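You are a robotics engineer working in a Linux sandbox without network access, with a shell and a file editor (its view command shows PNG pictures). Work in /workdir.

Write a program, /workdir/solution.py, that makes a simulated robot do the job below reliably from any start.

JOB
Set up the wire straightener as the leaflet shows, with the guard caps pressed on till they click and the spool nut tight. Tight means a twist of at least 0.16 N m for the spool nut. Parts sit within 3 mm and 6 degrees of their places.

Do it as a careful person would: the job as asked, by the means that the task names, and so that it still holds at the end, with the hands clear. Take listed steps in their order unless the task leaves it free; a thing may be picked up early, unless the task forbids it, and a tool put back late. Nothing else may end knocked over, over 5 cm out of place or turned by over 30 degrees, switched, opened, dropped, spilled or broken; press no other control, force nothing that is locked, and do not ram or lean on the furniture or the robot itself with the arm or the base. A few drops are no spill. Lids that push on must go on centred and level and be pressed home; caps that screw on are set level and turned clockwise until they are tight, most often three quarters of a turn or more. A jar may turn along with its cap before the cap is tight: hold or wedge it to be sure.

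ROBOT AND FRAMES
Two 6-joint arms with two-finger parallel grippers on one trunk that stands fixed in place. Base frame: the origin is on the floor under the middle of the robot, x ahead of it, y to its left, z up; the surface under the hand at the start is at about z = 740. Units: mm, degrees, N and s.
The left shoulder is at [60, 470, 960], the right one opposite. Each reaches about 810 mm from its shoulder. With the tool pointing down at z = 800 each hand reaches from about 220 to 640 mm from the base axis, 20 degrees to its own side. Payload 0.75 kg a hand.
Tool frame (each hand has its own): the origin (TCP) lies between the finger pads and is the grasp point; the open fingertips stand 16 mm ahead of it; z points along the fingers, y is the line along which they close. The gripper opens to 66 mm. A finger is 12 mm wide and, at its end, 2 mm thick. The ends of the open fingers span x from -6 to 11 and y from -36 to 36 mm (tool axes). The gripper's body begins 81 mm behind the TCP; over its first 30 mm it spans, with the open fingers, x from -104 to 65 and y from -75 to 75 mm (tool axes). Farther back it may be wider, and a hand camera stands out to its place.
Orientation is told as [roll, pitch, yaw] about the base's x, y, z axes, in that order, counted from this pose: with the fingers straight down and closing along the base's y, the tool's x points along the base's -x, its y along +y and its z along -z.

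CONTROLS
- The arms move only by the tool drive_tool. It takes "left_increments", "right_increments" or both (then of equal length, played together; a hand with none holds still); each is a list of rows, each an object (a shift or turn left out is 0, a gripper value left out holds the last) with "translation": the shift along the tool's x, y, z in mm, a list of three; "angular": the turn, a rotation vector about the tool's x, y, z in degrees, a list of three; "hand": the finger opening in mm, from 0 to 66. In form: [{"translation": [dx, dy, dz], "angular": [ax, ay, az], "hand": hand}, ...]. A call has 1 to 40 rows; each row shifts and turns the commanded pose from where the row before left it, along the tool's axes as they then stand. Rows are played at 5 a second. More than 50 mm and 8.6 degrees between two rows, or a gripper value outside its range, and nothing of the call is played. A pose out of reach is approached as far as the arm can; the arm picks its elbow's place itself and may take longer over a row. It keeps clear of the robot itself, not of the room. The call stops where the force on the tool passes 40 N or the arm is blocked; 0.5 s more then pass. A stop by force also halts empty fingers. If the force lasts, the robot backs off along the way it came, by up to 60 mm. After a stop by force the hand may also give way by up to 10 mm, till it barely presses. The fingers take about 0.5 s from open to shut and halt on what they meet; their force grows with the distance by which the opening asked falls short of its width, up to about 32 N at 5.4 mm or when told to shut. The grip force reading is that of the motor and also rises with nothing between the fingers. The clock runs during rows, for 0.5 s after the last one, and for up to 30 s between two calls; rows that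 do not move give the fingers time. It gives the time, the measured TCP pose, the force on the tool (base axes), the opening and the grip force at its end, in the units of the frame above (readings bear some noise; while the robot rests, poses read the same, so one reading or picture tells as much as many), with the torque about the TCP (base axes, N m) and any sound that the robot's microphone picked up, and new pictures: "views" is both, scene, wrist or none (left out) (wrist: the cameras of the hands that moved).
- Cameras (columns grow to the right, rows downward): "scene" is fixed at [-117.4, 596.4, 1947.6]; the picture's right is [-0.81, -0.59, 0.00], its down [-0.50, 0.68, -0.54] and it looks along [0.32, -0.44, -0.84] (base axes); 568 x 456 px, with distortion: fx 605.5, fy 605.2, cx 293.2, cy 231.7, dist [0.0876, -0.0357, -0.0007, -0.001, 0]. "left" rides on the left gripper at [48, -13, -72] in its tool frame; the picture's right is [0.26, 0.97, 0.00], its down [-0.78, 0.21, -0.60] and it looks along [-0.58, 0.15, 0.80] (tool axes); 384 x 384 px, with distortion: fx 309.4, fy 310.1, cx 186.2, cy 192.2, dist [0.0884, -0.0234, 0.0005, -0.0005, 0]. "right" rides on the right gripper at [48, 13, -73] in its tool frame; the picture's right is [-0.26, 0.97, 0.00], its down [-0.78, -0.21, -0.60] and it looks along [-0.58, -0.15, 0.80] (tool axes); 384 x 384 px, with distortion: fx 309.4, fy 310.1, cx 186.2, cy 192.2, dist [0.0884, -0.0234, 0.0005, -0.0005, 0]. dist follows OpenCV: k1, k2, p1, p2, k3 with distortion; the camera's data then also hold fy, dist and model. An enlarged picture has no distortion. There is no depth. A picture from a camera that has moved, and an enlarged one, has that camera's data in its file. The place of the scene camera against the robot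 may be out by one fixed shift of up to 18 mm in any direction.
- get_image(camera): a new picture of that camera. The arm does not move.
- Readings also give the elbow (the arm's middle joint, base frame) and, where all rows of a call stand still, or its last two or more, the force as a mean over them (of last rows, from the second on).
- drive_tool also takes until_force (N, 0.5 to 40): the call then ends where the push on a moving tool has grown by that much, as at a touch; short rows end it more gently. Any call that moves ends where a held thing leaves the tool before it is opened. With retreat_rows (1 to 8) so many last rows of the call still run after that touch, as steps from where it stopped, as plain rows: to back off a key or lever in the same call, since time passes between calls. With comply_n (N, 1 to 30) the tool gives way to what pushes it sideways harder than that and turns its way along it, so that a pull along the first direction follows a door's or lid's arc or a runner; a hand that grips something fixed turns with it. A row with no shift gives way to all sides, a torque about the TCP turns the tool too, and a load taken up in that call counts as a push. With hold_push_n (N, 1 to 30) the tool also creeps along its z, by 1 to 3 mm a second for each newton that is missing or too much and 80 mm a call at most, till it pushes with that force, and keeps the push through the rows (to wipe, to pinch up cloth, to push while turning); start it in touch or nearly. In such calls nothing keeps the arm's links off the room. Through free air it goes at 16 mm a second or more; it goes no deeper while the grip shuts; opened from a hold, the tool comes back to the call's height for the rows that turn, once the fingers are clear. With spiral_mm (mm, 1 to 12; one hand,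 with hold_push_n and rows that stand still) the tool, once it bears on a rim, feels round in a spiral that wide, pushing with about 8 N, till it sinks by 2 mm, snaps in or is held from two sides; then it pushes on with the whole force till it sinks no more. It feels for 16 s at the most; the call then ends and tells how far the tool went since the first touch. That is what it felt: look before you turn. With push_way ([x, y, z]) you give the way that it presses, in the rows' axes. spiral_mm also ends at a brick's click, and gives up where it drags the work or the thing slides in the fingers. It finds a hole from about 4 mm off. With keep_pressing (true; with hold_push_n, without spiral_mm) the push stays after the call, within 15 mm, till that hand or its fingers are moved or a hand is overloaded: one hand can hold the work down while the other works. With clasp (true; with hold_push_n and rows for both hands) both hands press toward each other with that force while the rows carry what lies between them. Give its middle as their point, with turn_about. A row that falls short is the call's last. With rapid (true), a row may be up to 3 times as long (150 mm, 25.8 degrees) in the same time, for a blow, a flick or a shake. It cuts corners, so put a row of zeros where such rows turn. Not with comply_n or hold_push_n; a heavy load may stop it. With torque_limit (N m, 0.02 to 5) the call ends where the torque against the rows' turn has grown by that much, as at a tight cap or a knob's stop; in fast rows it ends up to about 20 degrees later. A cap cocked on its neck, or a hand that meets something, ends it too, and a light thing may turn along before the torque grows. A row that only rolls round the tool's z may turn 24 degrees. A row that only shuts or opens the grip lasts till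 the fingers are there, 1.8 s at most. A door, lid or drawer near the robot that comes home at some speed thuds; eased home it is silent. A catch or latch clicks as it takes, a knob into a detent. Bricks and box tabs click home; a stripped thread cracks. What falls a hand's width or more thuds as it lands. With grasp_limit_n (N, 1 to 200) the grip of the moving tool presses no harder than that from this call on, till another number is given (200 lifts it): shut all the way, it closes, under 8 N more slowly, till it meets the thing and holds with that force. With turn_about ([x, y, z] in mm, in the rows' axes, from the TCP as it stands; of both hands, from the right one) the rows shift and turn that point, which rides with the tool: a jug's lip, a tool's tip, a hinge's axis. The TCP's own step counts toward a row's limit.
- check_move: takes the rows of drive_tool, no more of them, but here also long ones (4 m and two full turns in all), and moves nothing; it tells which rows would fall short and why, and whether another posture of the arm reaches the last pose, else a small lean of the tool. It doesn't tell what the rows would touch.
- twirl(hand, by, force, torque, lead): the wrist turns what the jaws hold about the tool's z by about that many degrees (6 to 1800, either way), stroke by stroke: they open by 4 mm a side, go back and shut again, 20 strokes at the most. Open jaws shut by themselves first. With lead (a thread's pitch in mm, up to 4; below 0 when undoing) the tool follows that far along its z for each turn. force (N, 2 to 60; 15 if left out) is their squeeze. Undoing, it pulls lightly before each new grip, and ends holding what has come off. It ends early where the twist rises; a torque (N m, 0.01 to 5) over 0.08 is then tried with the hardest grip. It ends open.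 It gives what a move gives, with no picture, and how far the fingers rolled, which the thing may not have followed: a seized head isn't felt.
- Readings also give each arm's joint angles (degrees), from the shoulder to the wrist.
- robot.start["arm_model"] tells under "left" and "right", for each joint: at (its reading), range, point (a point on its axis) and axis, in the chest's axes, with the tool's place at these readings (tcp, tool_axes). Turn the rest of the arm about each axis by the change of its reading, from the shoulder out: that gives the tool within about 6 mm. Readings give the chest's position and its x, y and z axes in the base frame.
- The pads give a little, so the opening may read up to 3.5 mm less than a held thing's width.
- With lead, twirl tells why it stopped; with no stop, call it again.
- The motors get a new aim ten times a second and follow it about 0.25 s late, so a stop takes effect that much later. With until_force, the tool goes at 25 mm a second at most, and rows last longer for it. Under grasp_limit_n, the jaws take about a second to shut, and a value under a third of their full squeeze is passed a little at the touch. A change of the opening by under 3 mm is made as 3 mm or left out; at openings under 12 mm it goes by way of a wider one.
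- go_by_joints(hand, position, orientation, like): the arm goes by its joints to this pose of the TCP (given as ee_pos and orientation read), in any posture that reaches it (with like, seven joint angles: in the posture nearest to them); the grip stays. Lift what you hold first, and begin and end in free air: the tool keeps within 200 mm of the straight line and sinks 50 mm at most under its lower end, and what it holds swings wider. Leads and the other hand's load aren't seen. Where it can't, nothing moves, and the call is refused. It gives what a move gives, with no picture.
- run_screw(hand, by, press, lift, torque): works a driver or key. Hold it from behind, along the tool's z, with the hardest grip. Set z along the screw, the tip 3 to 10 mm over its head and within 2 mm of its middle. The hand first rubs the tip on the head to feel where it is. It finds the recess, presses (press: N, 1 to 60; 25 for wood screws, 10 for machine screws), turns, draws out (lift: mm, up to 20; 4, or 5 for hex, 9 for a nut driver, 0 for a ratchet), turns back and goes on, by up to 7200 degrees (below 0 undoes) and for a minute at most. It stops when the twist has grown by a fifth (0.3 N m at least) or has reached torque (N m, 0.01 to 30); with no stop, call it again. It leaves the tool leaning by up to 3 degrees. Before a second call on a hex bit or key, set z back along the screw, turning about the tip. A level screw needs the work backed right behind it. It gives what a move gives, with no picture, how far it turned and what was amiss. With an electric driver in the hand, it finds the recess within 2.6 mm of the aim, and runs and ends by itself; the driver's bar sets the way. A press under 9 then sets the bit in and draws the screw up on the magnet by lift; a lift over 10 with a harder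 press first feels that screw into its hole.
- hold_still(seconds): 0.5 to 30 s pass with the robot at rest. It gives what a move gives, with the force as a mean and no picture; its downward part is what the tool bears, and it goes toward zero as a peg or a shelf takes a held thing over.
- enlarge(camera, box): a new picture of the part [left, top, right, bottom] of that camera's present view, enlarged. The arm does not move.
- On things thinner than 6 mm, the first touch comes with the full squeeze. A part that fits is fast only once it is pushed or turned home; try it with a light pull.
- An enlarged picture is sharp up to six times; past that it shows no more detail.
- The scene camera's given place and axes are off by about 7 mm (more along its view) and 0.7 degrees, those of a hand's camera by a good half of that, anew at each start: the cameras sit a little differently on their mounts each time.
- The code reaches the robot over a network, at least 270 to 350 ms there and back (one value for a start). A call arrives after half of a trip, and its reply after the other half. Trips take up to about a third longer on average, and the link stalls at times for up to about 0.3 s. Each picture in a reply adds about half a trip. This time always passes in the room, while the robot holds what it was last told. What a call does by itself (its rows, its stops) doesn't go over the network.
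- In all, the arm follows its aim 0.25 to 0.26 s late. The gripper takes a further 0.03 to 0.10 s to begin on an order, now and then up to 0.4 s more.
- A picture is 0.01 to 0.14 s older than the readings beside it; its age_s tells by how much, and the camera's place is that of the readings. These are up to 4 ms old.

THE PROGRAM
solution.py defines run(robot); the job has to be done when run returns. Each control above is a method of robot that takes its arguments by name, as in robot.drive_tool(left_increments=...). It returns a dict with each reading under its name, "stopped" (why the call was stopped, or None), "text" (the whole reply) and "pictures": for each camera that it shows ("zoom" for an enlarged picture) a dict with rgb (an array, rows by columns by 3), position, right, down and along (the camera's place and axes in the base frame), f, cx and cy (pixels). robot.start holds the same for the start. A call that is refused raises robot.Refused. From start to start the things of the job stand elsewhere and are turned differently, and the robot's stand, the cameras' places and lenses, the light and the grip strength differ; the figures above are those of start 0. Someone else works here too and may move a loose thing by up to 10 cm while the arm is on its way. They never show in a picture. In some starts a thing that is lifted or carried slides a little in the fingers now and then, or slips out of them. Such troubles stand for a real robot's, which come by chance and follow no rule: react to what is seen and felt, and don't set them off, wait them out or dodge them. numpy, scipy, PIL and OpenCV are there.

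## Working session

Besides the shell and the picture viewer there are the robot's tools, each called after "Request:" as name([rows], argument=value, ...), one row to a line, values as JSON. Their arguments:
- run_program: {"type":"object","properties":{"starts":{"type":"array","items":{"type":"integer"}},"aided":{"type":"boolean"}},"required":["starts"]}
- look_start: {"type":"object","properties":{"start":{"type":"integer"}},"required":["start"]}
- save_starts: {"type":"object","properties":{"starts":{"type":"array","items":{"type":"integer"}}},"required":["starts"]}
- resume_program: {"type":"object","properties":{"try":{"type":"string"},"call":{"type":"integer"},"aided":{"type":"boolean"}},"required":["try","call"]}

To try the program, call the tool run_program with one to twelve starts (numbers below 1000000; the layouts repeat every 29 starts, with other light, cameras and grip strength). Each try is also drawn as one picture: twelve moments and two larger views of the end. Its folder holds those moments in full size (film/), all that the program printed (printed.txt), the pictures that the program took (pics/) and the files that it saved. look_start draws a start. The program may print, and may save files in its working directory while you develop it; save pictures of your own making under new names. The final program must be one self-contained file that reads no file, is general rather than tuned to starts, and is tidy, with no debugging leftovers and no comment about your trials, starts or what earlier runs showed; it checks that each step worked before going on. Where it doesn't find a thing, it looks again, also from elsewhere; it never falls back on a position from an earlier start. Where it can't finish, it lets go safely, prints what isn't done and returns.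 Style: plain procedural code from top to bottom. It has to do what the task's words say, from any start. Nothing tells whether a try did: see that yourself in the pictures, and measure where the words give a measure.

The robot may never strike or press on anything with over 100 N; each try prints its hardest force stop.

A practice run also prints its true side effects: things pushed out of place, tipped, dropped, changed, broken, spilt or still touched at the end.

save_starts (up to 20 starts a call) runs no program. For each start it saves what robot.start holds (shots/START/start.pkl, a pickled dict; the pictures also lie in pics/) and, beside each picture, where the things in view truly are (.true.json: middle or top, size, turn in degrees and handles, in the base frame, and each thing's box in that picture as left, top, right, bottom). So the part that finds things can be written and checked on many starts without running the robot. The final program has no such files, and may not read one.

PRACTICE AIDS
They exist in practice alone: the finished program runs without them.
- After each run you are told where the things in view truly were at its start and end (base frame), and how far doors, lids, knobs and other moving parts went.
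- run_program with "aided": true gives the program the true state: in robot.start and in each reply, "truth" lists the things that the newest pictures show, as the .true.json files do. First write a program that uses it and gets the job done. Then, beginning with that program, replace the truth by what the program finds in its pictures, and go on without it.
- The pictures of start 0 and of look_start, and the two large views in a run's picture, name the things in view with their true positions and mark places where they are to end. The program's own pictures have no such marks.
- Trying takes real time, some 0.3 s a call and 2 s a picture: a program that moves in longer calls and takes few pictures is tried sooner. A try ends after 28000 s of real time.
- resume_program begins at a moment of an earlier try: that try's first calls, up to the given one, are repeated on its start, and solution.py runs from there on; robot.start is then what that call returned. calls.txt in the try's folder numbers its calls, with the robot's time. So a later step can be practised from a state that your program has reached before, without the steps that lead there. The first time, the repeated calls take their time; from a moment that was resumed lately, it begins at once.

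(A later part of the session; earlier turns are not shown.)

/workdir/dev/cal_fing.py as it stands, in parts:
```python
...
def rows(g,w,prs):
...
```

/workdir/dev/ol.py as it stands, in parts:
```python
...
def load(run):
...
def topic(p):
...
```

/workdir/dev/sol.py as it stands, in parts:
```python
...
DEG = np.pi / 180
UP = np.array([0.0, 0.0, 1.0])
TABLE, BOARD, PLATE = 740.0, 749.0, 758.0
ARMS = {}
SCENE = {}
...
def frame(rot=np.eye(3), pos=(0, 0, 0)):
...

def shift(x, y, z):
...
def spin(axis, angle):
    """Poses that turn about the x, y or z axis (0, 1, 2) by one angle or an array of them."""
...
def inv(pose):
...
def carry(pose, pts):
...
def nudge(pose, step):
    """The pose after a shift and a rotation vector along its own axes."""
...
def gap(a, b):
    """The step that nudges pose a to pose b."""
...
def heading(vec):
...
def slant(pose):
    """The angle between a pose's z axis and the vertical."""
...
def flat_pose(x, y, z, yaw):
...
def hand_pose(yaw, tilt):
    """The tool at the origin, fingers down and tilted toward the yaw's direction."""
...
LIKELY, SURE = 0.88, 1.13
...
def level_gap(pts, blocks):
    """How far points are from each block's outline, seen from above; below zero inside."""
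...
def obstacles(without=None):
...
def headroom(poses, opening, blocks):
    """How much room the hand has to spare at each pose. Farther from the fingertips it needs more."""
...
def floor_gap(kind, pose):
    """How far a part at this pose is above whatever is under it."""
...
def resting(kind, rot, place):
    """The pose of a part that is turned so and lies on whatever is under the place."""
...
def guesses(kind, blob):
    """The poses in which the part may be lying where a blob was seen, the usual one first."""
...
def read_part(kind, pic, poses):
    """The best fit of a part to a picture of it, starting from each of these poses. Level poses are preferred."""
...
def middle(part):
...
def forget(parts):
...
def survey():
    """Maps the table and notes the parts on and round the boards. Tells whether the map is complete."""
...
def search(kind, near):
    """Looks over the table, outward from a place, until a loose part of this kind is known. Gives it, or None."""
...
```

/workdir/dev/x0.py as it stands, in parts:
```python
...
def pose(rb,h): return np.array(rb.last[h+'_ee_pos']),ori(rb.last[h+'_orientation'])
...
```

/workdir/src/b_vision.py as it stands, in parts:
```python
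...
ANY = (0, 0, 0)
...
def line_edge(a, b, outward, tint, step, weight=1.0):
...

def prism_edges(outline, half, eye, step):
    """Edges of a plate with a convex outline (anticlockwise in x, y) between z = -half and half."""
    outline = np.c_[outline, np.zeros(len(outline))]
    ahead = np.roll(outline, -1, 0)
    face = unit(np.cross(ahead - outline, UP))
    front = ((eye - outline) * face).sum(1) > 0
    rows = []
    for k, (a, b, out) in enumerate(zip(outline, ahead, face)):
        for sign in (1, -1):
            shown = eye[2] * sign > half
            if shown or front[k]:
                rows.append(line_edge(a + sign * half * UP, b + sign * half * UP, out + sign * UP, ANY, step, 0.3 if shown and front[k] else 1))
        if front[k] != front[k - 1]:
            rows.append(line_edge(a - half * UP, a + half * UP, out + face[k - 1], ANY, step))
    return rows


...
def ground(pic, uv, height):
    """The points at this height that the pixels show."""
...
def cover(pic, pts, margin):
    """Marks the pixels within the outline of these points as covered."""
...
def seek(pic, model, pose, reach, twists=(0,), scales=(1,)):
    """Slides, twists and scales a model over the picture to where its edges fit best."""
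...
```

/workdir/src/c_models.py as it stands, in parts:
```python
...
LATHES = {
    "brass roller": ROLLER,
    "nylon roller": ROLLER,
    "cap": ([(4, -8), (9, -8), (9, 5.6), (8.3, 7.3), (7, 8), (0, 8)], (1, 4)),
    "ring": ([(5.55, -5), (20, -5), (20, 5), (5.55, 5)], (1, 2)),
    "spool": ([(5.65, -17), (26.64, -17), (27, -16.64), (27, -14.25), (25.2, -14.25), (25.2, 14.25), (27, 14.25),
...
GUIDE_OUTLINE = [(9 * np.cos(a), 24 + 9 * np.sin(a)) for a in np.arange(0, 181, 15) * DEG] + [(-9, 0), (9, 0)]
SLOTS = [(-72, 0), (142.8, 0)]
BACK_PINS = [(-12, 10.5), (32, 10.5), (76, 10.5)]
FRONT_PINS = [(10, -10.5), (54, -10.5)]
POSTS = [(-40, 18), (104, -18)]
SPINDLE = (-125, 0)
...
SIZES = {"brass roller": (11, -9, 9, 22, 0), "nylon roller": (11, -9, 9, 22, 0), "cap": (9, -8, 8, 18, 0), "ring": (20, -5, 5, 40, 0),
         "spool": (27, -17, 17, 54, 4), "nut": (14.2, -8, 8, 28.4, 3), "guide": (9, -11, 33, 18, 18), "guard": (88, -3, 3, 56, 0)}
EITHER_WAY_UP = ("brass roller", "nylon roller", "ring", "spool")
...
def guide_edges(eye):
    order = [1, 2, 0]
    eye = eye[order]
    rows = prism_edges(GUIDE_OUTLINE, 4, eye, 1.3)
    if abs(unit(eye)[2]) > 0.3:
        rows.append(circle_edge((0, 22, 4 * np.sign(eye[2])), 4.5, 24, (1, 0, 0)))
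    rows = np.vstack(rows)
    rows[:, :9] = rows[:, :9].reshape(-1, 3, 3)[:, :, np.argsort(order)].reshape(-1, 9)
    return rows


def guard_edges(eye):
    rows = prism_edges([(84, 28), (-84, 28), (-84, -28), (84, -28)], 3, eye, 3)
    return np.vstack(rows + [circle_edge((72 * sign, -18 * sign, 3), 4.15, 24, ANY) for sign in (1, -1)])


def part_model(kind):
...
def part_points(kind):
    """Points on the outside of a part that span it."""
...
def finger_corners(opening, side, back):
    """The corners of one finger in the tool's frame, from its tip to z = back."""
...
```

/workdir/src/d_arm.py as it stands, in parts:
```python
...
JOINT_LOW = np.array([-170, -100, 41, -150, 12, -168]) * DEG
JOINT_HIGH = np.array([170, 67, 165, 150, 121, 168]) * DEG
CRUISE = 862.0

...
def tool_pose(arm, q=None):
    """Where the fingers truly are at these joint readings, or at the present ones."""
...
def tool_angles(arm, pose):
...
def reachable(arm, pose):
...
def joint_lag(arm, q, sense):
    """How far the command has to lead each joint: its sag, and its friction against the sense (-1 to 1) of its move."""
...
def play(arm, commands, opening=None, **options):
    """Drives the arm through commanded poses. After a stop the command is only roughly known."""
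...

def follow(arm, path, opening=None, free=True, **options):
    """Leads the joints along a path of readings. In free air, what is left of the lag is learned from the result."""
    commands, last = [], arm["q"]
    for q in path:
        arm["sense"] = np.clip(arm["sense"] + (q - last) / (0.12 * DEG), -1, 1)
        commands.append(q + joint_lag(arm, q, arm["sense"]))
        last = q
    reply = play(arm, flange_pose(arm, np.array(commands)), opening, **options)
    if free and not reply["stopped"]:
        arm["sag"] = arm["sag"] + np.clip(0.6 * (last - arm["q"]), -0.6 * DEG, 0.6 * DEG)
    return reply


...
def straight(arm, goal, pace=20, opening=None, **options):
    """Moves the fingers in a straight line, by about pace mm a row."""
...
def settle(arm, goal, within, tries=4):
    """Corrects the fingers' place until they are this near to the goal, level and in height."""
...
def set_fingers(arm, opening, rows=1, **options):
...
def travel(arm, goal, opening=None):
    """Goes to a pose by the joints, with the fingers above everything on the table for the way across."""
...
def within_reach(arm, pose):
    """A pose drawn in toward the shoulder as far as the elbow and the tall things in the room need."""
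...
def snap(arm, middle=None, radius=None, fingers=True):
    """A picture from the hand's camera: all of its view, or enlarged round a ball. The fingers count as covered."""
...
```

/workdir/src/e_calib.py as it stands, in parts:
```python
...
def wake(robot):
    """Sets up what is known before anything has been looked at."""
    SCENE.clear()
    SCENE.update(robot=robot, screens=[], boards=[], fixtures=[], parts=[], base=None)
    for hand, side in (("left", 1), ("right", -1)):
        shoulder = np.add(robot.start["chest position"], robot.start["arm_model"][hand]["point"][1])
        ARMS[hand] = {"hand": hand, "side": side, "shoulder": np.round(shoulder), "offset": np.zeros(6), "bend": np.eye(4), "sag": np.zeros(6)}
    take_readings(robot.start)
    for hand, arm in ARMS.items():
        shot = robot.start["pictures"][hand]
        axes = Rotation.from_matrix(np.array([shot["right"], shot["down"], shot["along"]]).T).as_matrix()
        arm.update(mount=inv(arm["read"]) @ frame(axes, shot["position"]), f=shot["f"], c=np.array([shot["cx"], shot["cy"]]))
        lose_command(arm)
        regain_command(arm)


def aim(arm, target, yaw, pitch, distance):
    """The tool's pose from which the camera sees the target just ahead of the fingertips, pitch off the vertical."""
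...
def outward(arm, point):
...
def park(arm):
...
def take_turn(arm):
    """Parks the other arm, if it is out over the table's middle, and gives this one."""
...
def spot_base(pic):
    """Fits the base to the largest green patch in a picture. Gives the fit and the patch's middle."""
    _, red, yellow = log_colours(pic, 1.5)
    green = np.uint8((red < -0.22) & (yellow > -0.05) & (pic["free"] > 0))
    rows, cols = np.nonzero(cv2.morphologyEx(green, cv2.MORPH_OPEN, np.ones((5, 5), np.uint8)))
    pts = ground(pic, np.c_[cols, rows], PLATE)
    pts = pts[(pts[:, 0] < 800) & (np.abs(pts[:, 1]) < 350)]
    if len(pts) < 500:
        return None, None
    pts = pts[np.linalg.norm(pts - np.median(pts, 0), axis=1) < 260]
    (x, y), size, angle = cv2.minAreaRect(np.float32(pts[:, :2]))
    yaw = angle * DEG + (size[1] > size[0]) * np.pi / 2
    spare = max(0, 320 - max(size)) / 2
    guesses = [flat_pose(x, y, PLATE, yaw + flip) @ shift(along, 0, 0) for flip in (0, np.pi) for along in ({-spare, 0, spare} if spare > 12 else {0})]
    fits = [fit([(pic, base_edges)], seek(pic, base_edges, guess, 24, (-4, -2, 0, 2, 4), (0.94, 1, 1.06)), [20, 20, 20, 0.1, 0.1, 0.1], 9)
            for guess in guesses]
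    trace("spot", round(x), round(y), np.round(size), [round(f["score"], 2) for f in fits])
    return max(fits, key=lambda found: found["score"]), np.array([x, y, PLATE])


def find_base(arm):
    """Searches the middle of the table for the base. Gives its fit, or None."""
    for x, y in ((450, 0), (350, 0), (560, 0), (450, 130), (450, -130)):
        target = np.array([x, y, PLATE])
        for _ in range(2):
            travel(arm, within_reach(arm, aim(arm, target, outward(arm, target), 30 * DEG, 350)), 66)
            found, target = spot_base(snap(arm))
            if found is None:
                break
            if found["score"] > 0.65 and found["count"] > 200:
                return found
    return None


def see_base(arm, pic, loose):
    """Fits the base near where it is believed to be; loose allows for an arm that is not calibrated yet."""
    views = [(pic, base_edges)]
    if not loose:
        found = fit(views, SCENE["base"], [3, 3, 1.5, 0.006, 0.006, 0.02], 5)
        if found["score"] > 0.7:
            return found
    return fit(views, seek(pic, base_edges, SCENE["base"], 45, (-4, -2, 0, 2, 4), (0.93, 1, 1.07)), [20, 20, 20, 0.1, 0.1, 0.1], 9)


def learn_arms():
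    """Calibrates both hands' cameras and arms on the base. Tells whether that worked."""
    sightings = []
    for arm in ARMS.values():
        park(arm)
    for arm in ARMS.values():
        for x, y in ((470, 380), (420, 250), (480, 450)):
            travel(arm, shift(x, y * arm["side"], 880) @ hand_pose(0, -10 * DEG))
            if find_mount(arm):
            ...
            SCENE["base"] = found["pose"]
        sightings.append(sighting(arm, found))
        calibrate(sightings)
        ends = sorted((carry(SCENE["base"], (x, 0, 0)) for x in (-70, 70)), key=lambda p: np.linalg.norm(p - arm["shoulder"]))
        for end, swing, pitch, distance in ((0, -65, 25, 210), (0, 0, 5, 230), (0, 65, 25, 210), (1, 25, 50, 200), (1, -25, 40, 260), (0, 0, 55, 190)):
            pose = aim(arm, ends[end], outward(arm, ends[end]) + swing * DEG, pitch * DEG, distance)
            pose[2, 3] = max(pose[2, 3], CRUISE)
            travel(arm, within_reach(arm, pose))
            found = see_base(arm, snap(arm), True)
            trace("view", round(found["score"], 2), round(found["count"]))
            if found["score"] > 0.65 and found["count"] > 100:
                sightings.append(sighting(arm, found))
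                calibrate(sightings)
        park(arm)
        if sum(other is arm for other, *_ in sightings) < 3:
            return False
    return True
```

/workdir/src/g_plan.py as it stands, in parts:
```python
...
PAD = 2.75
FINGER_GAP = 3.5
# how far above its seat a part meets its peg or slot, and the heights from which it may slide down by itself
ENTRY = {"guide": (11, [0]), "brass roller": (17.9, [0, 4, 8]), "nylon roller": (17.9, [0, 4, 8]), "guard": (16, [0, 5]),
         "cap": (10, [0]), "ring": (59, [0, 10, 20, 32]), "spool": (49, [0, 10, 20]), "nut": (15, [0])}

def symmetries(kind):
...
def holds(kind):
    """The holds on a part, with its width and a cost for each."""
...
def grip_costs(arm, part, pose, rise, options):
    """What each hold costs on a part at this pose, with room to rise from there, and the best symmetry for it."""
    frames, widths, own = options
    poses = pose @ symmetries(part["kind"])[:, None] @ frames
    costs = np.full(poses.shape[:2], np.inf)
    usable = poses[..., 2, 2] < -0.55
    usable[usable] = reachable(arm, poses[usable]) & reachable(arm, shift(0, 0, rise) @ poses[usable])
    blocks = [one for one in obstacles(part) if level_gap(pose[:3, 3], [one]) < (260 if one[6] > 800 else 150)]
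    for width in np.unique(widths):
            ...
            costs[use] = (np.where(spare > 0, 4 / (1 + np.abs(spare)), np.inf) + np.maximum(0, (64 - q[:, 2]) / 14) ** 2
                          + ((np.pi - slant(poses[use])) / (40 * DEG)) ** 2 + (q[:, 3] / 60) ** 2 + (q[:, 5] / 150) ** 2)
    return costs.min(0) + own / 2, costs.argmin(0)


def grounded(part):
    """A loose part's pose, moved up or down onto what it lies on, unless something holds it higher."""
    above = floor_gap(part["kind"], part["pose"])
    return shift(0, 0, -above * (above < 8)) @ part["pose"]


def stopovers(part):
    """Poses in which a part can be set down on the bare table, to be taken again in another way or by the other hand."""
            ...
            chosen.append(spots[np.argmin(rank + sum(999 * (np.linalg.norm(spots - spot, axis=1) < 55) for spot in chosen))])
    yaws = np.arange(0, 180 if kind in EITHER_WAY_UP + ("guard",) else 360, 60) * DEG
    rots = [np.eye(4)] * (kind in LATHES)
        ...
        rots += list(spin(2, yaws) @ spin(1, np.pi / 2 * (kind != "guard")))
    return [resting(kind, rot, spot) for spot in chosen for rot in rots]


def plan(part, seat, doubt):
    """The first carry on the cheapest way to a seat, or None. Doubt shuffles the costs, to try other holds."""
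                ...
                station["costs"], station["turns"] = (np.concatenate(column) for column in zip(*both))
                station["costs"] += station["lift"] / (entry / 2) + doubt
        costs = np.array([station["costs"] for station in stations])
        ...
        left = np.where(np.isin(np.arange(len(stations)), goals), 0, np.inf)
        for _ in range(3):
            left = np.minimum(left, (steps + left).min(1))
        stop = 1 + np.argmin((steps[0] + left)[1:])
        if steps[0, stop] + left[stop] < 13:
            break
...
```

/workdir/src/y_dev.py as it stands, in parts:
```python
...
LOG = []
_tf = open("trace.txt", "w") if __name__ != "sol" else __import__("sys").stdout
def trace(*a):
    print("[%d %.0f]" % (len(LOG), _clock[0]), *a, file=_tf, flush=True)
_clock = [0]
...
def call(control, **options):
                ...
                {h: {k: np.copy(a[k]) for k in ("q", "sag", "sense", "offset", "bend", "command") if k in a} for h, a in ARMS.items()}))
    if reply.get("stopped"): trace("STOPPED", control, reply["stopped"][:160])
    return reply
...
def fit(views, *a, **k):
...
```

View /workdir/tmp/a.png

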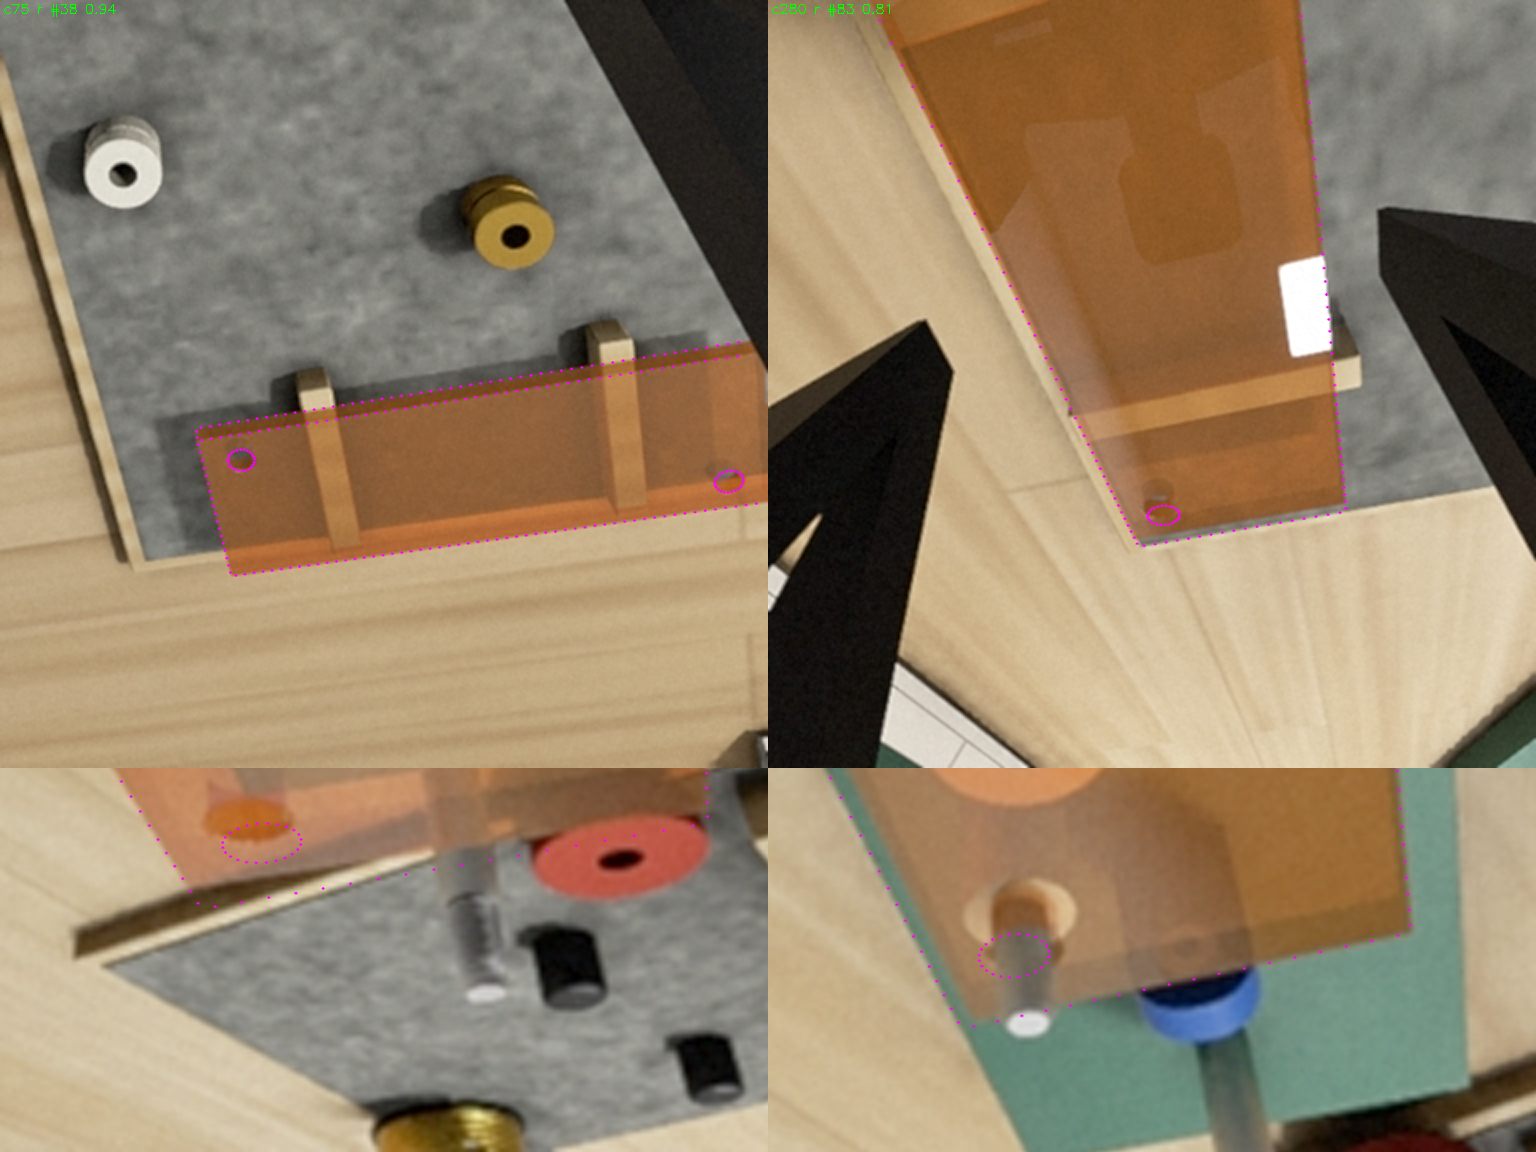

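```bash
cd /workdir; python - <<'E'
s=open('src/b_vision.py').read()
s=s.replace("def prism_edges(outline, half, eye, step):","def prism_edges(outline, half, eye, step, tint):")
s=s.replace("""                rows.append(line_edge(a + sign * half * UP, b + sign * half * UP, out + sign * UP, ANY, step, 0.3 if shown and front[k] else 1))""",
"""                inner = shown and front[k]
                rows.append(line_edge(a + sign * half * UP, b + sign * half * UP, out + sign * UP, ANY if inner else tint, step, 0.3 if inner else 1))""")
s=s.replace("out + face[k - 1], ANY, step))","out + face[k - 1], tint, step))")
open('src/b_vision.py','w').write(s)
s=open('src/c_models.py').read()
s=s.replace("prism_edges(GUIDE_OUTLINE, 4, eye, 1.3)","prism_edges(GUIDE_OUTLINE, 4, eye, 1.3, (-0.6, -0.5, 1))")
s=s.replace("(84, -28)], 3, eye, 3)","(84, -28)], 3, eye, 2.5, (1, -0.6, -0.4))").replace("4.15, 24, ANY) for sign","4.15, 24, ANY, 0.3) for sign")
open('src/c_models.py','w').write(s)

s=open('src/d_arm.py').read()
s=s.replace("CRUISE = 862.0","JOINT_STIFFNESS = np.array([43, 265, 227, 10.4, 37.2, 10.4]) * 1000\nCRUISE = 862.0")
s=s.replace('''def follow(arm, path, opening=None, free=True, **options):
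    """Leads the joints along a path of readings. In free air, what is left of the lag is learned from the result."""
    commands, last = [], arm["q"]
    for q in path:
        arm["sense"] = np.clip(arm["sense"] + (q - last) / (0.12 * DEG), -1, 1)
        commands.append(q + joint_lag(arm, q, arm["sense"]))
''','''def follow(arm, path, opening=None, free=True, push=0, **options):
    """Leads the joints along a path of readings, pushing straight down with a force for each of them.
    In free air, what is left of the lag is learned from the result."""
    commands, last = [], arm["q"]
    for q, force in zip(path, np.broadcast_to(push, len(path))):
        arm["sense"] = np.clip(arm["sense"] + (q - last) / (0.12 * DEG), -1, 1)
        levers = (tool_pose(arm, q)[2, 3] - tool_pose(arm, q + 0.001 * np.eye(6))[:, 2, 3]) / 0.001
        commands.append(q + joint_lag(arm, q, arm["sense"]) + force * levers / JOINT_STIFFNESS)
''')
open('src/d_arm.py','w').write(s)

s=open('src/e_calib.py').read()
a=s.index('    rows, cols = np.nonzero(cv2.morph'); b=s.index('    yaw = angle * DEG + (size[1]')
s=s[:a]+'''    count, labels = cv2.connectedComponents(cv2.morphologyEx(green, cv2.MORPH_OPEN, np.ones((5, 5), np.uint8)))
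    patches = [ground(pic, np.argwhere(labels == label)[:, ::-1], PLATE)[:, :2] for label in range(1, count)]
    patches = sorted((np.float32(pts) for pts in patches if pts[:, 0].mean() < 800 and abs(pts[:, 1].mean()) < 350), key=len, reverse=True)
    if not patches or len(patches[0]) < 500:
        return None, None
    pts = patches[0]
    for more in patches[1:]:
        short, long = np.sort(cv2.minAreaRect(np.vstack([pts, more]))[1])
        pts = np.vstack([pts, more]) if short < 118 and long < 360 else pts
    (x, y), size, angle = cv2.minAreaRect(pts)
'''+s[b:]
s=s.replace("for x, y in ((450, 0), (350, 0), (560, 0), (450, 130), (450, -130)):","for x, y in ((420, 0), (330, 0), (540, 0), (430, 130), (430, -130)):").replace("        for _ in range(2):\n            travel(arm, within_reach(arm, aim(arm, target","        for _ in range(3):\n            travel(arm, within_reach(arm, aim(arm, target")
s=s.replace("parts=[], base=None)","parts=[], base=None, dice=np.random.default_rng(0))")
open('src/e_calib.py','w').write(s)

s=open('src/g_plan.py').read()
s=s.replace('''# how far above its seat a part meets its peg or slot, and the heights from which it may slide down by itself''','''# how far above its seat a part meets its peg or slot, and the heights to which it may be lowered before it is let go, pressed or turned''')
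s=s.replace('"cap": (10, [0])','"cap": (10, [3])').replace('"nut": (15, [0])','"nut": (15, [10])').replace('"guard": (16, [0, 5])','"guard": (16, [0, 4])')
s=s.replace("(q[:, 5] / 150) ** 2)","(q[:, 5] / 150) ** 2\n                          + np.minimum(1, np.abs(q - arm[\"q\"] / DEG).max(1) / 20))")
s=s.replace('''    return shift(0, 0, -above * (above < 8)) @ part["pose"]''','''    return shift(0, 0, -above * (above < 8 and (part["kind"] != "guide" or above > -7))) @ part["pose"]''')
s=s.replace('''station["lift"] / (entry / 2) + doubt''','''max(0, station["lift"] - lifts[0]) / (entry / 2) + doubt''').replace("left[stop] < 13:","left[stop] < 14:")
a=s.index('def stopovers'); b=s.index('    yaws = np.arange(0, 180 if kind in EITHER_WAY_UP + ')
s=s[:a]+'''def free_spots(part):
    """A few places on the bare table with room for a part: some between the arms, some near the part."""
    spots = SCENE["spots"]
    spots = spots[level_gap(spots, obstacles(part)).min(1) > SIZES[part["kind"]][0] + 22]
    far = np.linalg.norm(spots[:, None] - [arm["shoulder"] for arm in ARMS.values()], axis=2)
    chosen = []
    for rank in (far.max(1), np.abs(far.min(1) - 500) + np.linalg.norm(spots - part["pose"][:3, 3], axis=1) / 3):
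        for _ in range(min(4, len(spots))):
            chosen.append(spots[np.argmin(rank + sum(999 * (np.linalg.norm(spots - spot, axis=1) < 55) for spot in chosen))])
    return chosen


def stopovers(part):
    """Poses in which a part can be set down on the table, to be taken again in another way or by the other hand."""
    kind = part["kind"]
'''+s[b:]
s=s.replace("for spot in chosen for rot in rots]","for spot in free_spots(part) for rot in rots]")
open('src/g_plan.py','w').write(s)
E
cat > src/h_act.py <<'E'


# ---------------------------------------------------------------- taking, carrying and placing

PITCH = 1.25
TIGHT = 0.3


def raised(pose, height):
    return shift(0, 0, height) @ pose


def off(arm, goal):
    """Where the fingers are, counted from a goal."""
    return tool_pose(arm)[:3, 3] - goal[:3, 3]


def close_up(arm, part):
    return snap(arm, middle(part), SIZES[part["kind"]][0] * 1.2 + 14)


def examine(arm, part):
    """Reads a loose part's pose from close by. Tells whether it is still about where it was."""
    kind, pic = part["kind"], close_up(arm, part)
    found = read_part(kind, pic, [part["pose"]] + (guesses(kind, {"place": middle(part)}) if kind in LATHES else []))
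    trace("examine", pic["id"], kind, "%.2f" % found["worth"], np.round(middle(found) - middle(part), 1), round(slant(found["pose"]) / DEG), "gap %.1f" % floor_gap(kind, found["pose"]))
    if found["worth"] > LIKELY - 0.12:
        part.update(found)
    return found["worth"] > LIKELY - 0.12


def approach(part, seat, failures):
    """Brings a hand over a part and plans its carry from what is seen there. Gives the plan, or None."""
    doubt = SCENE["dice"].random(2 * len(holds(part["kind"])[0])) * min(failures, 3)
    for look in range(3):
        move = plan(part, seat, doubt)
        if move is None:
            trace("NO PLAN")
            return None
        arm, over = take_turn(move["arm"]), raised(part["pose"] @ move["grip"], 28)
        step = gap(tool_pose(arm), over)
        if look and np.linalg.norm(step[:3]) < 16 and np.linalg.norm(step[3:]) < 20 * DEG:
            break
        travel(arm, over, 66)
        if not examine(arm, part):
            return None
    trace("plan", arm["hand"], "%.1f" % move["cost"], "tilt %.0f > %.0f" % tuple(180 - slant(p) / DEG for p in (over, move["pose"] @ move["put"])), "lift", move["lift"], "seat" if move["seat"] is not None else np.round(move["pose"][:3, 3]))
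    return move


def take(arm, part, move):
    """Closes the fingers on a part and lifts it, noting its pose in the tool's frame. Tells whether it is held."""
    grip, opening = part["pose"] @ move["grip"], move["width"] + 2 * FINGER_GAP
    tips = carry(grip, finger_corners(opening, 1, 16.3))[:, 2].min()
    clear = raised(grip, np.clip(carry(part["pose"], part_points(part["kind"]))[:, 2].max() + 4 - tips, 4, 24))
    straight(arm, clear, opening=opening)
    settle(arm, clear, (1.5, 3), 3)
    straight(arm, grip, pace=6, free=False)
    settle(arm, grip, (1.5, 1.3), 2)
    trace("take", np.round(off(arm, grip), 1), end=" ")
    move["held"] = inv(tool_pose(arm)) @ part["pose"]
    move["held"][1, 3] = inv(move["grip"])[1, 3]
    set_fingers(arm, 0, 2)
    trace("width %.1f" % (arm["width"] - move["width"]))
    if not holding(arm, move):
        let_go(arm, opening)
        return False
    straight(arm, raised(grip, 30), pace=8, free=False)
    return holding(arm, move)


def holding(arm, move):
    return -3.8 < arm["width"] - move["width"] < 1.5


def let_go(arm, opening, rise=28):
    set_fingers(arm, opening, 2)
    straight(arm, raised(tool_pose(arm), rise), pace=8, free=False)


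def see_held(arm, part, move):
    """Looks where the held part is in the fingers, as it may have slid. Tells whether it was seen there."""
    tool, model = tool_pose(arm), part_model(part["kind"])
    part["pose"] = tool @ move["held"]
    pic = close_up(arm, part)
    found = fit([(pic, model)], part["pose"], [1, 1, 1, 0.03, 0.03, 0.03], pic["f"] / 80)
    for twist in (0, -10, 10, -25, 25) if found["score"] < 0.68 else ():
        start = seek(pic, model, tool @ shift(PAD, 0, 10) @ spin(1, twist * DEG) @ shift(-PAD, 0, -10) @ move["held"], pic["f"] / 12)
        other = fit([(pic, model)], start, [3, 3, 3, 0.1, 0.1, 0.1], 12)
        found = other if other["score"] > found["score"] + 0.03 else found
    trace("held", pic["id"], "%.2f" % found["score"], np.round((inv(tool) @ found["pose"] - move["held"])[:3, 3], 1), np.round(move["held"][:3, :3] @ gap(part["pose"], found["pose"])[3:] / DEG, 1))
    if found["score"] > 0.5:
        part["pose"], move["held"] = found["pose"], inv(tool) @ found["pose"]
    return found["score"] > 0.5


def move_base(pose):
    """Notes a new pose of the base, and of all that is on it."""
    SCENE["base"] = pose
    for part in SCENE["parts"]:
        if part["seat"] is not None:
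            part["pose"] = pose @ part["seat"]


def check_base(arm, carried=None):
    """Fits the base anew from where the hand is, looking past the parts. Tells whether it is about where it was."""
    pic = snap(arm)
    for part in SCENE["parts"]:
        if part is carried or part["seat"] is not None and part["kind"] != "guard":
            cover(pic, carry(part["pose"], part_points(part["kind"])), 3)
    found = fit([(pic, base_edges)], SCENE["base"], [3, 3, 1.5, 0.006, 0.006, 0.02], 6)
    if found["score"] < 0.65:
        other = see_base(pic)
        found = other if other["score"] > 0.7 and other["count"] > 80 else found
    trace("base", pic["id"], "%.2f %.0f" % (found["score"], found["count"]), np.round(gap(SCENE["base"], found["pose"]) / np.r_[1, 1, 1, DEG, DEG, DEG], 1))
    if found["score"] > 0.55 and found["count"] > 30:
        move_base(found["pose"])
    return found["score"] > 0.55 or found["count"] == 0


def work_down(arm, goal, entry, lift):
    """Lowers a held part over its peg or into its slot, feeling round where it sticks. Tells whether it got down."""
    ready = raised(goal, entry + 3)
    straight(arm, ready, pace=6)
    settle(arm, ready, (0.9, 1.5), 3)
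    trace("ready", np.round(off(arm, ready), 1))
    lead = np.zeros(3)
    for radius in (0, 0, 0.8, 1.5, 2.2, 1.2, 3):
        angles = np.linspace(0, 2 * np.pi, 12 if radius else 3)
        lead[2] = min(off(arm, goal)[2], entry) - 0.5
        poses = frame(pos=lead + radius * np.c_[np.cos(angles), np.sin(angles), 0 * angles]) @ goal
        reply = follow(arm, tool_angles(arm, poses), free=False, push=np.minimum(np.arange(len(poses)) * 1.5, 3))
        trace("feel", radius, np.round(off(arm, raised(goal, entry)), 1), arm["force"])
        if lift + 1.5 < off(arm, goal)[2] < entry - 3:
            reply = straight(arm, raised(goal, lift), pace=5, free=False)
            trace("down", np.round(off(arm, raised(goal, lift)), 1), arm["force"])
        if off(arm, goal)[2] < lift + 2 or reply["stopped"]:
            break
        lead[:2] = np.clip(lead[:2] - 0.7 * (off(arm, goal)[:2] - (radius, 0)) / (1 + radius / 2), -3.5, 3.5)
    return off(arm, goal)[2] < lift + 2 and np.linalg.norm(off(arm, goal)[:2]) < 4


def press_home(arm, goal):
    """Pushes a held cap down, harder and harder, until it is heard to snap on. Tells whether it was."""
    heard = False
    for push in (8, 13, 18, 23, 28):
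        reply = follow(arm, tool_angles(arm, np.array([goal] * 3)), free=False, push=push - np.array([3, 0, 0]))
        trace("press", push, np.round(off(arm, goal), 1), arm["force"], reply.get("heard"))
        heard = "snap" in str(reply.get("heard")) or "click" in str(reply.get("heard"))
        if heard or reply["stopped"]:
            break
    straight(arm, tool_pose(arm), free=False)
    return heard


def put_on(arm, part, move):
    """Carries a held part to its seat and lets it go there. Tells whether it went on."""
    kind, seat = part["kind"], move["seat"]
    entry, turned = ENTRY[kind][0], seat @ move["put"] @ inv(move["grip"])
    for attempt in range(3):
        goal = SCENE["base"] @ turned @ inv(move["held"])
        if not workable(arm, part, raised(goal, move["lift"])):
            return False
        travel(arm, raised(goal, entry + 15))
        if not holding(arm, move) or not see_held(arm, part, move):
            return False
        check_base(arm, part)
        was, goal = goal, SCENE["base"] @ turned @ inv(move["held"])
        if np.linalg.norm(gap(was, goal)[:3]) > 10 or not workable(arm, part, raised(goal, move["lift"])):
            continue
        if work_down(arm, goal, entry, move["lift"]) and (kind != "cap" or press_home(arm, goal)):
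            let_go(arm, move["width"] + 2 * FINGER_GAP)
            part.update(seat=seat, pose=SCENE["base"] @ seat)
            return True
        straight(arm, raised(goal, entry + 15), pace=6, free=False)
    return False


def workable(arm, part, pose):
    """Whether the hand can go to a pose that differs a little from the planned one."""
    q = tool_angles(arm, pose)
    fine = (q > JOINT_LOW - 5 * DEG).all() and (q < JOINT_HIGH + 2 * DEG).all() and headroom(pose[None], arm["width"], obstacles(part))[0] > -2.5
    if not fine: trace("UNWORKABLE", np.round(q / DEG), headroom(pose[None], arm["width"], obstacles(part)))
    return fine


def set_down(arm, part, move, pose):
    """Carries a held part to a pose on the table and lets it go there."""
    travel(arm, raised(pose @ inv(move["held"]), 20))
    if holding(arm, move):
        was = move["held"]
        see_held(arm, part, move)
        goal = pose @ inv(was)
        goal = raised(goal, -floor_gap(part["kind"], goal @ move["held"]))
        straight(arm, raised(goal, 5), pace=6)
        straight(arm, raised(goal, -1.5), pace=3, free=False)
        trace("set down", np.round(off(arm, goal), 1))
    part["pose"] = tool_pose(arm) @ move["held"]
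    let_go(arm, move["width"] + 2 * FINGER_GAP)


def put_aside(arm, part, move):
    """Sets a held part down on the handiest free spot, the way up that it would have on its seat."""
    kind = part["kind"]
    options = [inv(move["held"])[None], np.array([move["width"]]), np.zeros(1)]
    poses = [resting(kind, flat_pose(0, 0, 0, heading(move["pose"][:, 0]) + yaw * DEG), spot) for spot in free_spots(part) for yaw in (0, -45, 45)]
    costs, turns = np.hstack([grip_costs(arm, part, pose, 30, options) for pose in poses])
    best = np.argmin(costs)
    trace("put aside", costs[best])
    set_down(arm, part, move, poses[best] @ symmetries(kind)[int(turns[best])] if np.isfinite(costs[best]) else move["from"])


def height_on_seat(arm, part, heights):
    """Looks how far above its seat a part is, starting from these heights; None where it is not on its peg."""
    set_fingers(arm, 66)
    seated = SCENE["base"] @ part["seat"]
    pic, model = snap(arm, carry(seated, UP * (np.mean(heights) + 16 * (part["kind"] == "guide"))), SIZES[part["kind"]][0] * 1.2 + 14), part_model(part["kind"])
    fits = [fit([(pic, model)], raised(seated, height), [0.7, 0.7, 3, 0.03, 0.03, 0.02], pic["f"] / 50) for height in heights]
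    found = max(fits, key=lambda one: one["score"])
    step = gap(seated, found["pose"])
    trace("placed", pic["id"], "%.2f" % found["score"], np.round(step / np.r_[1, 1, 1, DEG, DEG, DEG], 1))
    part["pose"] = found["pose"] if found["score"] > 0.5 else part["pose"]
    return step[2] if found["score"] > 0.5 and np.linalg.norm(step[:2]) < 4 else None


def in_place(arm, part):
    """Looks whether a part that was let go has come to sit on its seat. A cap that snapped on, and the nut, need only be on their pegs."""
    if part["kind"] != "cap":
        set_fingers(arm, 66)
        check_base(arm)
    height = height_on_seat(arm, part, (5, 10) if part["kind"] == "nut" else (0, 5, 10))
    return height is not None and height < {"nut": 13, "cap": 5}.get(part["kind"], 2.5)


def install(kind, seat):
    """Brings a part of this kind onto a seat, by way of the table if need be. Gives the part, or None."""
    last = SCENE["boards"][kind in ("guard", "brass roller", "nylon roller")][:3, 3]
    part, failures = None, 0
    for _ in range(12):
        if not any(part is known for known in SCENE["parts"]):
            part = search(kind, last)
        if part is None or failures > 6:
            return None
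        last, move = middle(part), approach(part, seat, failures)
        if move is None:
            forget([part])
            failures += 1
            continue
        arm, move["from"] = move["arm"], grounded(part)
        if not take(arm, part, move):
            failures += 1
        elif move["seat"] is None:
            set_down(arm, part, move, move["pose"] @ move["put"] @ inv(move["grip"]))
        elif not put_on(arm, part, move):
            failures += 1
            if arm["width"] > 3:
                put_aside(arm, part, move)
            else:
                last = np.r_[tool_pose(arm)[:2, 3], BOARD]
                forget([part])
        elif not in_place(arm, part):
            failures += 1
            part["seat"] = None
        elif np.allclose(move["seat"], seat):
            return part
    return None


# ---------------------------------------------------------------- the nut

def stroke_poses(arm, nut):
    """The tool's poses, in the base's frame from the nut's middle, for the longest clockwise stroke with little tilt."""
    best, most = None, 0
    for tilt in range(0, 49, 4):
        poses = shift(0, 0, 3) @ hand_pose(outward(arm, middle(nut)) + np.arange(126, -127, -6) * DEG, tilt * DEG) @ shift(-PAD, 0, 4.5 - 16.3)
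        seated = shift(*carry(SCENE["base"], nut["seat"][:3, 3])) @ poses
        good = reachable(arm, seated) & reachable(arm, raised(seated, 25)) & (headroom(seated, 39, obstacles(nut)) > 0.5)
        ends = np.flatnonzero(np.diff(np.r_[0, good, 0])).reshape(-1, 2)
        for first, last in ends:
            if (last - first - 6) / (1 + (tilt / 25) ** 2) > most:
                best, most = poses[first:last], (last - first - 6) / (1 + (tilt / 25) ** 2)
    return most, best


def tighten(nut):
    """Turns the nut down in strokes until it sits on the spool and resists with more than enough twist."""
    choices = [stroke_poses(arm, nut) for arm in ARMS.values()]
    arm, (worth, poses) = max(zip(ARMS.values(), choices), key=lambda choice: choice[1][0])
    if worth == 0:
        return False
    take_turn(arm)
    sweep = 6 * (len(poses) - 1)
    trace("strokes", arm["hand"], sweep, "tilt", round(180 - slant(poses[0]) / DEG))
    height, tight = 10, False
    for _ in range(14):
        travel(arm, shift(*middle(nut)) @ raised(poses[len(poses) // 2], 24), 66)
        check_base(arm)
        height = height_on_seat(arm, nut, (height - 1.5, height + 1.5))
        if height is None or tight:
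            return tight and height is not None and height < 2.5
        centre = middle(nut)
        travel(arm, shift(*centre) @ raised(poses[0], 18), 39)
        for stroke in range(1 if height < 0.8 and sweep > 100 else int(np.ceil(np.clip(height / PITCH / 2, 0.8, 2) * 360 / sweep))):
            path = shift(*centre) @ poses
            if stroke:
                follow(arm, tool_angles(arm, path[::-1]), free=False)
            else:
                straight(arm, path[0], pace=6, free=False)
            settle(arm, path[0], (1.5, 1.5), 2)
            tight, stopped = turn_nut(arm, path, height < 3)
            set_fingers(arm, 39, 2)
            sunk = 0.85 * PITCH * sweep / 360 * (height > 0)
            height, centre = height - sunk, centre - sunk * UP
            if tight or stopped:
                break
        straight(arm, raised(tool_pose(arm), 22), pace=8, free=False)
    return False


def turn_nut(arm, path, low):
    """One stroke. Tells whether the nut held out against a twist that counts as tight, and whether the stroke was cut short."""
    set_fingers(arm, 0, 2)
    if not -4 < arm["width"] - SIZES["nut"][3] < 1.5:
        trace("NUT MISSED", arm["width"])
        return False, True
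    twists, at = [], 0
    for first, last in ((1, 2), (2, len(path))):
        reply = follow(arm, tool_angles(arm, path[first:last]), free=False, push=1, **({"torque_limit": TIGHT} if first > 1 else {}))
        stopped = bool(reply["stopped"])
        if stopped:
            reply = play(arm, [nudge(arm["command"], np.r_[0, 0, 0, -4 * DEG * arm["read"][2, :3]])])
        twists.append(-np.dot(reply[arm["hand"] + "_ft_torque"], arm["read"][:3, 2]))
        if twists[-1] > TIGHT:
            break
    trace("stroke", np.round(twists, 2), arm["width"], np.round(off(arm, path[-1]), 1), reply.get("heard"))
    return twists[-1] > TIGHT, stopped


STEPS = ([("brass roller", shift(x, y, 21.8)) for x, y in BACK_PINS] + [("nylon roller", shift(x, y, 21.8)) for x, y in FRONT_PINS]
         + [("guard", shift(32, 0, 35.2))] + [("cap", shift(x, y, 46.2)) for x, y in POSTS]
         + [(kind, shift(*SPINDLE, z)) for kind, z in (("ring", 5), ("spool", 27), ("nut", 52))])
E
python - <<'E'
s=open('/workdir/src/e_calib.py').read()
a=s.index('def see_base'); b=s.index('def learn_arms')
s=s[:a]+'''def see_base(pic):
    """Fits the base within some centimetres of where it is believed to be."""
    start = seek(pic, base_edges, SCENE["base"], 45, (-4, -2, 0, 2, 4), (0.93, 1, 1.07))
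    return fit([(pic, base_edges)], start, [20, 20, 20, 0.1, 0.1, 0.1], 9)


'''+s[b:]
s=s.replace("see_base(arm, snap(arm), True)","see_base(snap(arm))")
open('/workdir/src/e_calib.py','w').write(s)
s=open('/workdir/src/y_dev.py').read()
s=s.replace('''def trace(*a):
    print("[%d %.0f]" % (len(LOG), _clock[0]), *a, file=_tf, flush=True)''','''def trace(*a, end="\\n"):
    print("[%d %.0f]" % (len(LOG), _clock[0]), *a, file=_tf, flush=True, end=end)''')
s=s.replace('''    if reply.get("stopped"): trace("STOPPED", control, reply["stopped"][:160])''','''    if reply.get("stopped"): trace("STOPPED", control, reply["stopped"][:90])
    if reply.get("heard"): trace("HEARD", reply["heard"])''')
open('/workdir/src/y_dev.py','w').write(s)
E
cat > src/x_main.py <<'E'


def assemble(robot):
    """Does the job step by step. Gives what is not done, or None."""
    wake(robot)
    if not learn_arms():
        return "the base was not found, so nothing is set up"
    if not survey():
        return "the boards with the parts were not found, so nothing is set up"
    slots = sorted((shift(x, y, 0) for x, y in SLOTS), key=lambda slot: -np.linalg.norm((SCENE["base"] @ slot)[:3, 3] - ARMS["left"]["shoulder"]))
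    for kind, seat in [("guide", slot) for slot in slots] + STEPS:
        trace("=====", kind, seat[:3, 3])
        part = install(kind, seat)
        if part is None:
            trace("FAILED", kind)
            continue
    return None if part and tighten(part) else "the spool nut is not tight"


def run(robot):
    undone = assemble(robot)
    for arm in ARMS.values():
        park(arm)
    trace("END", undone)
E
./build.sh; cat > tmp/p.py <<'E'
from ol import *
D=load('012_start14'); L=D['log']; print({k:v for k,v in L[324][2].items() if 'heard' in k})
P=D['pics']
for i,k in ((38,'guard'),(83,'guard'),(84,'guard'),(86,'guard'),(49,'guide'),(50,'guide'),(53,'guide'),(54,'guide'),(56,'guide'),(62,'guide')):
    sc,p,_=max(P[i]['fits'],key=lambda f:f[0]); pic=topic(P[i]); f=fit([(pic,part_model(k))],p,[3,3,3,.02,.02,.02],8); print(i,k,round(sc,2),round(f['score'],2),gap(p,f['pose'])[:3])
D=load('012_start21')
for p in D['pics'][3:8]: spot_base(topic(p))
E
./py tmp/p.py | cut -c1-150
```

```text
{'heard': 'snap'}
38 guard 0.94 0.92 [-0.07 -0.22 -0.24]
83 guard 0.81 0.76 [-5.36 -0.14  0.51]
84 guard 0.74 0.7 [ 3.16  0.02 -0.09]
86 guard 0.82 0.87 [-4.32 -0.66 -3.42]
49 guide 0.97 0.84 [-0.01  0.05  0.22]
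50 guide 0.96 0.91 [-0.    0.04  0.06]
53 guide 0.7 0.79 [ 1.3  -0.54  1.4 ]
54 guide 0.72 0.65 [ 0.86 -0.45  0.85]
56 guide 0.78 0.79 [ 0.02 -0.05  0.01]
62 guide 0.93 0.88 [-0.03  0.17 -0.26]
[0 0] spot 354 -44 [ 88. 234.] [np.float64(0.62), np.float64(0.53), np.float64(0.62), np.float64(0.67), np.float64(0.52), np.float64(0.94)]
[0 0] spot 354 -80 [ 89. 176.] [np.float64(0.42), np.float64(0.42), np.float64(0.6), np.float64(0.95), np.float64(0.47), np.float64(0.46)]
[0 0] spot 344 2 [ 85. 304.] [np.float64(0.5), np.float64(0.91)]
[0 0] spot 355 -23 [ 88. 234.] [np.float64(0.6), np.float64(0.45), np.float64(0.6), np.float64(0.94), np.float64(0.66), np.float64(0.94)]
[0 0] spot 597 -72 [322.  44.] [np.float64(0.32), np.float64(0.35)]
```

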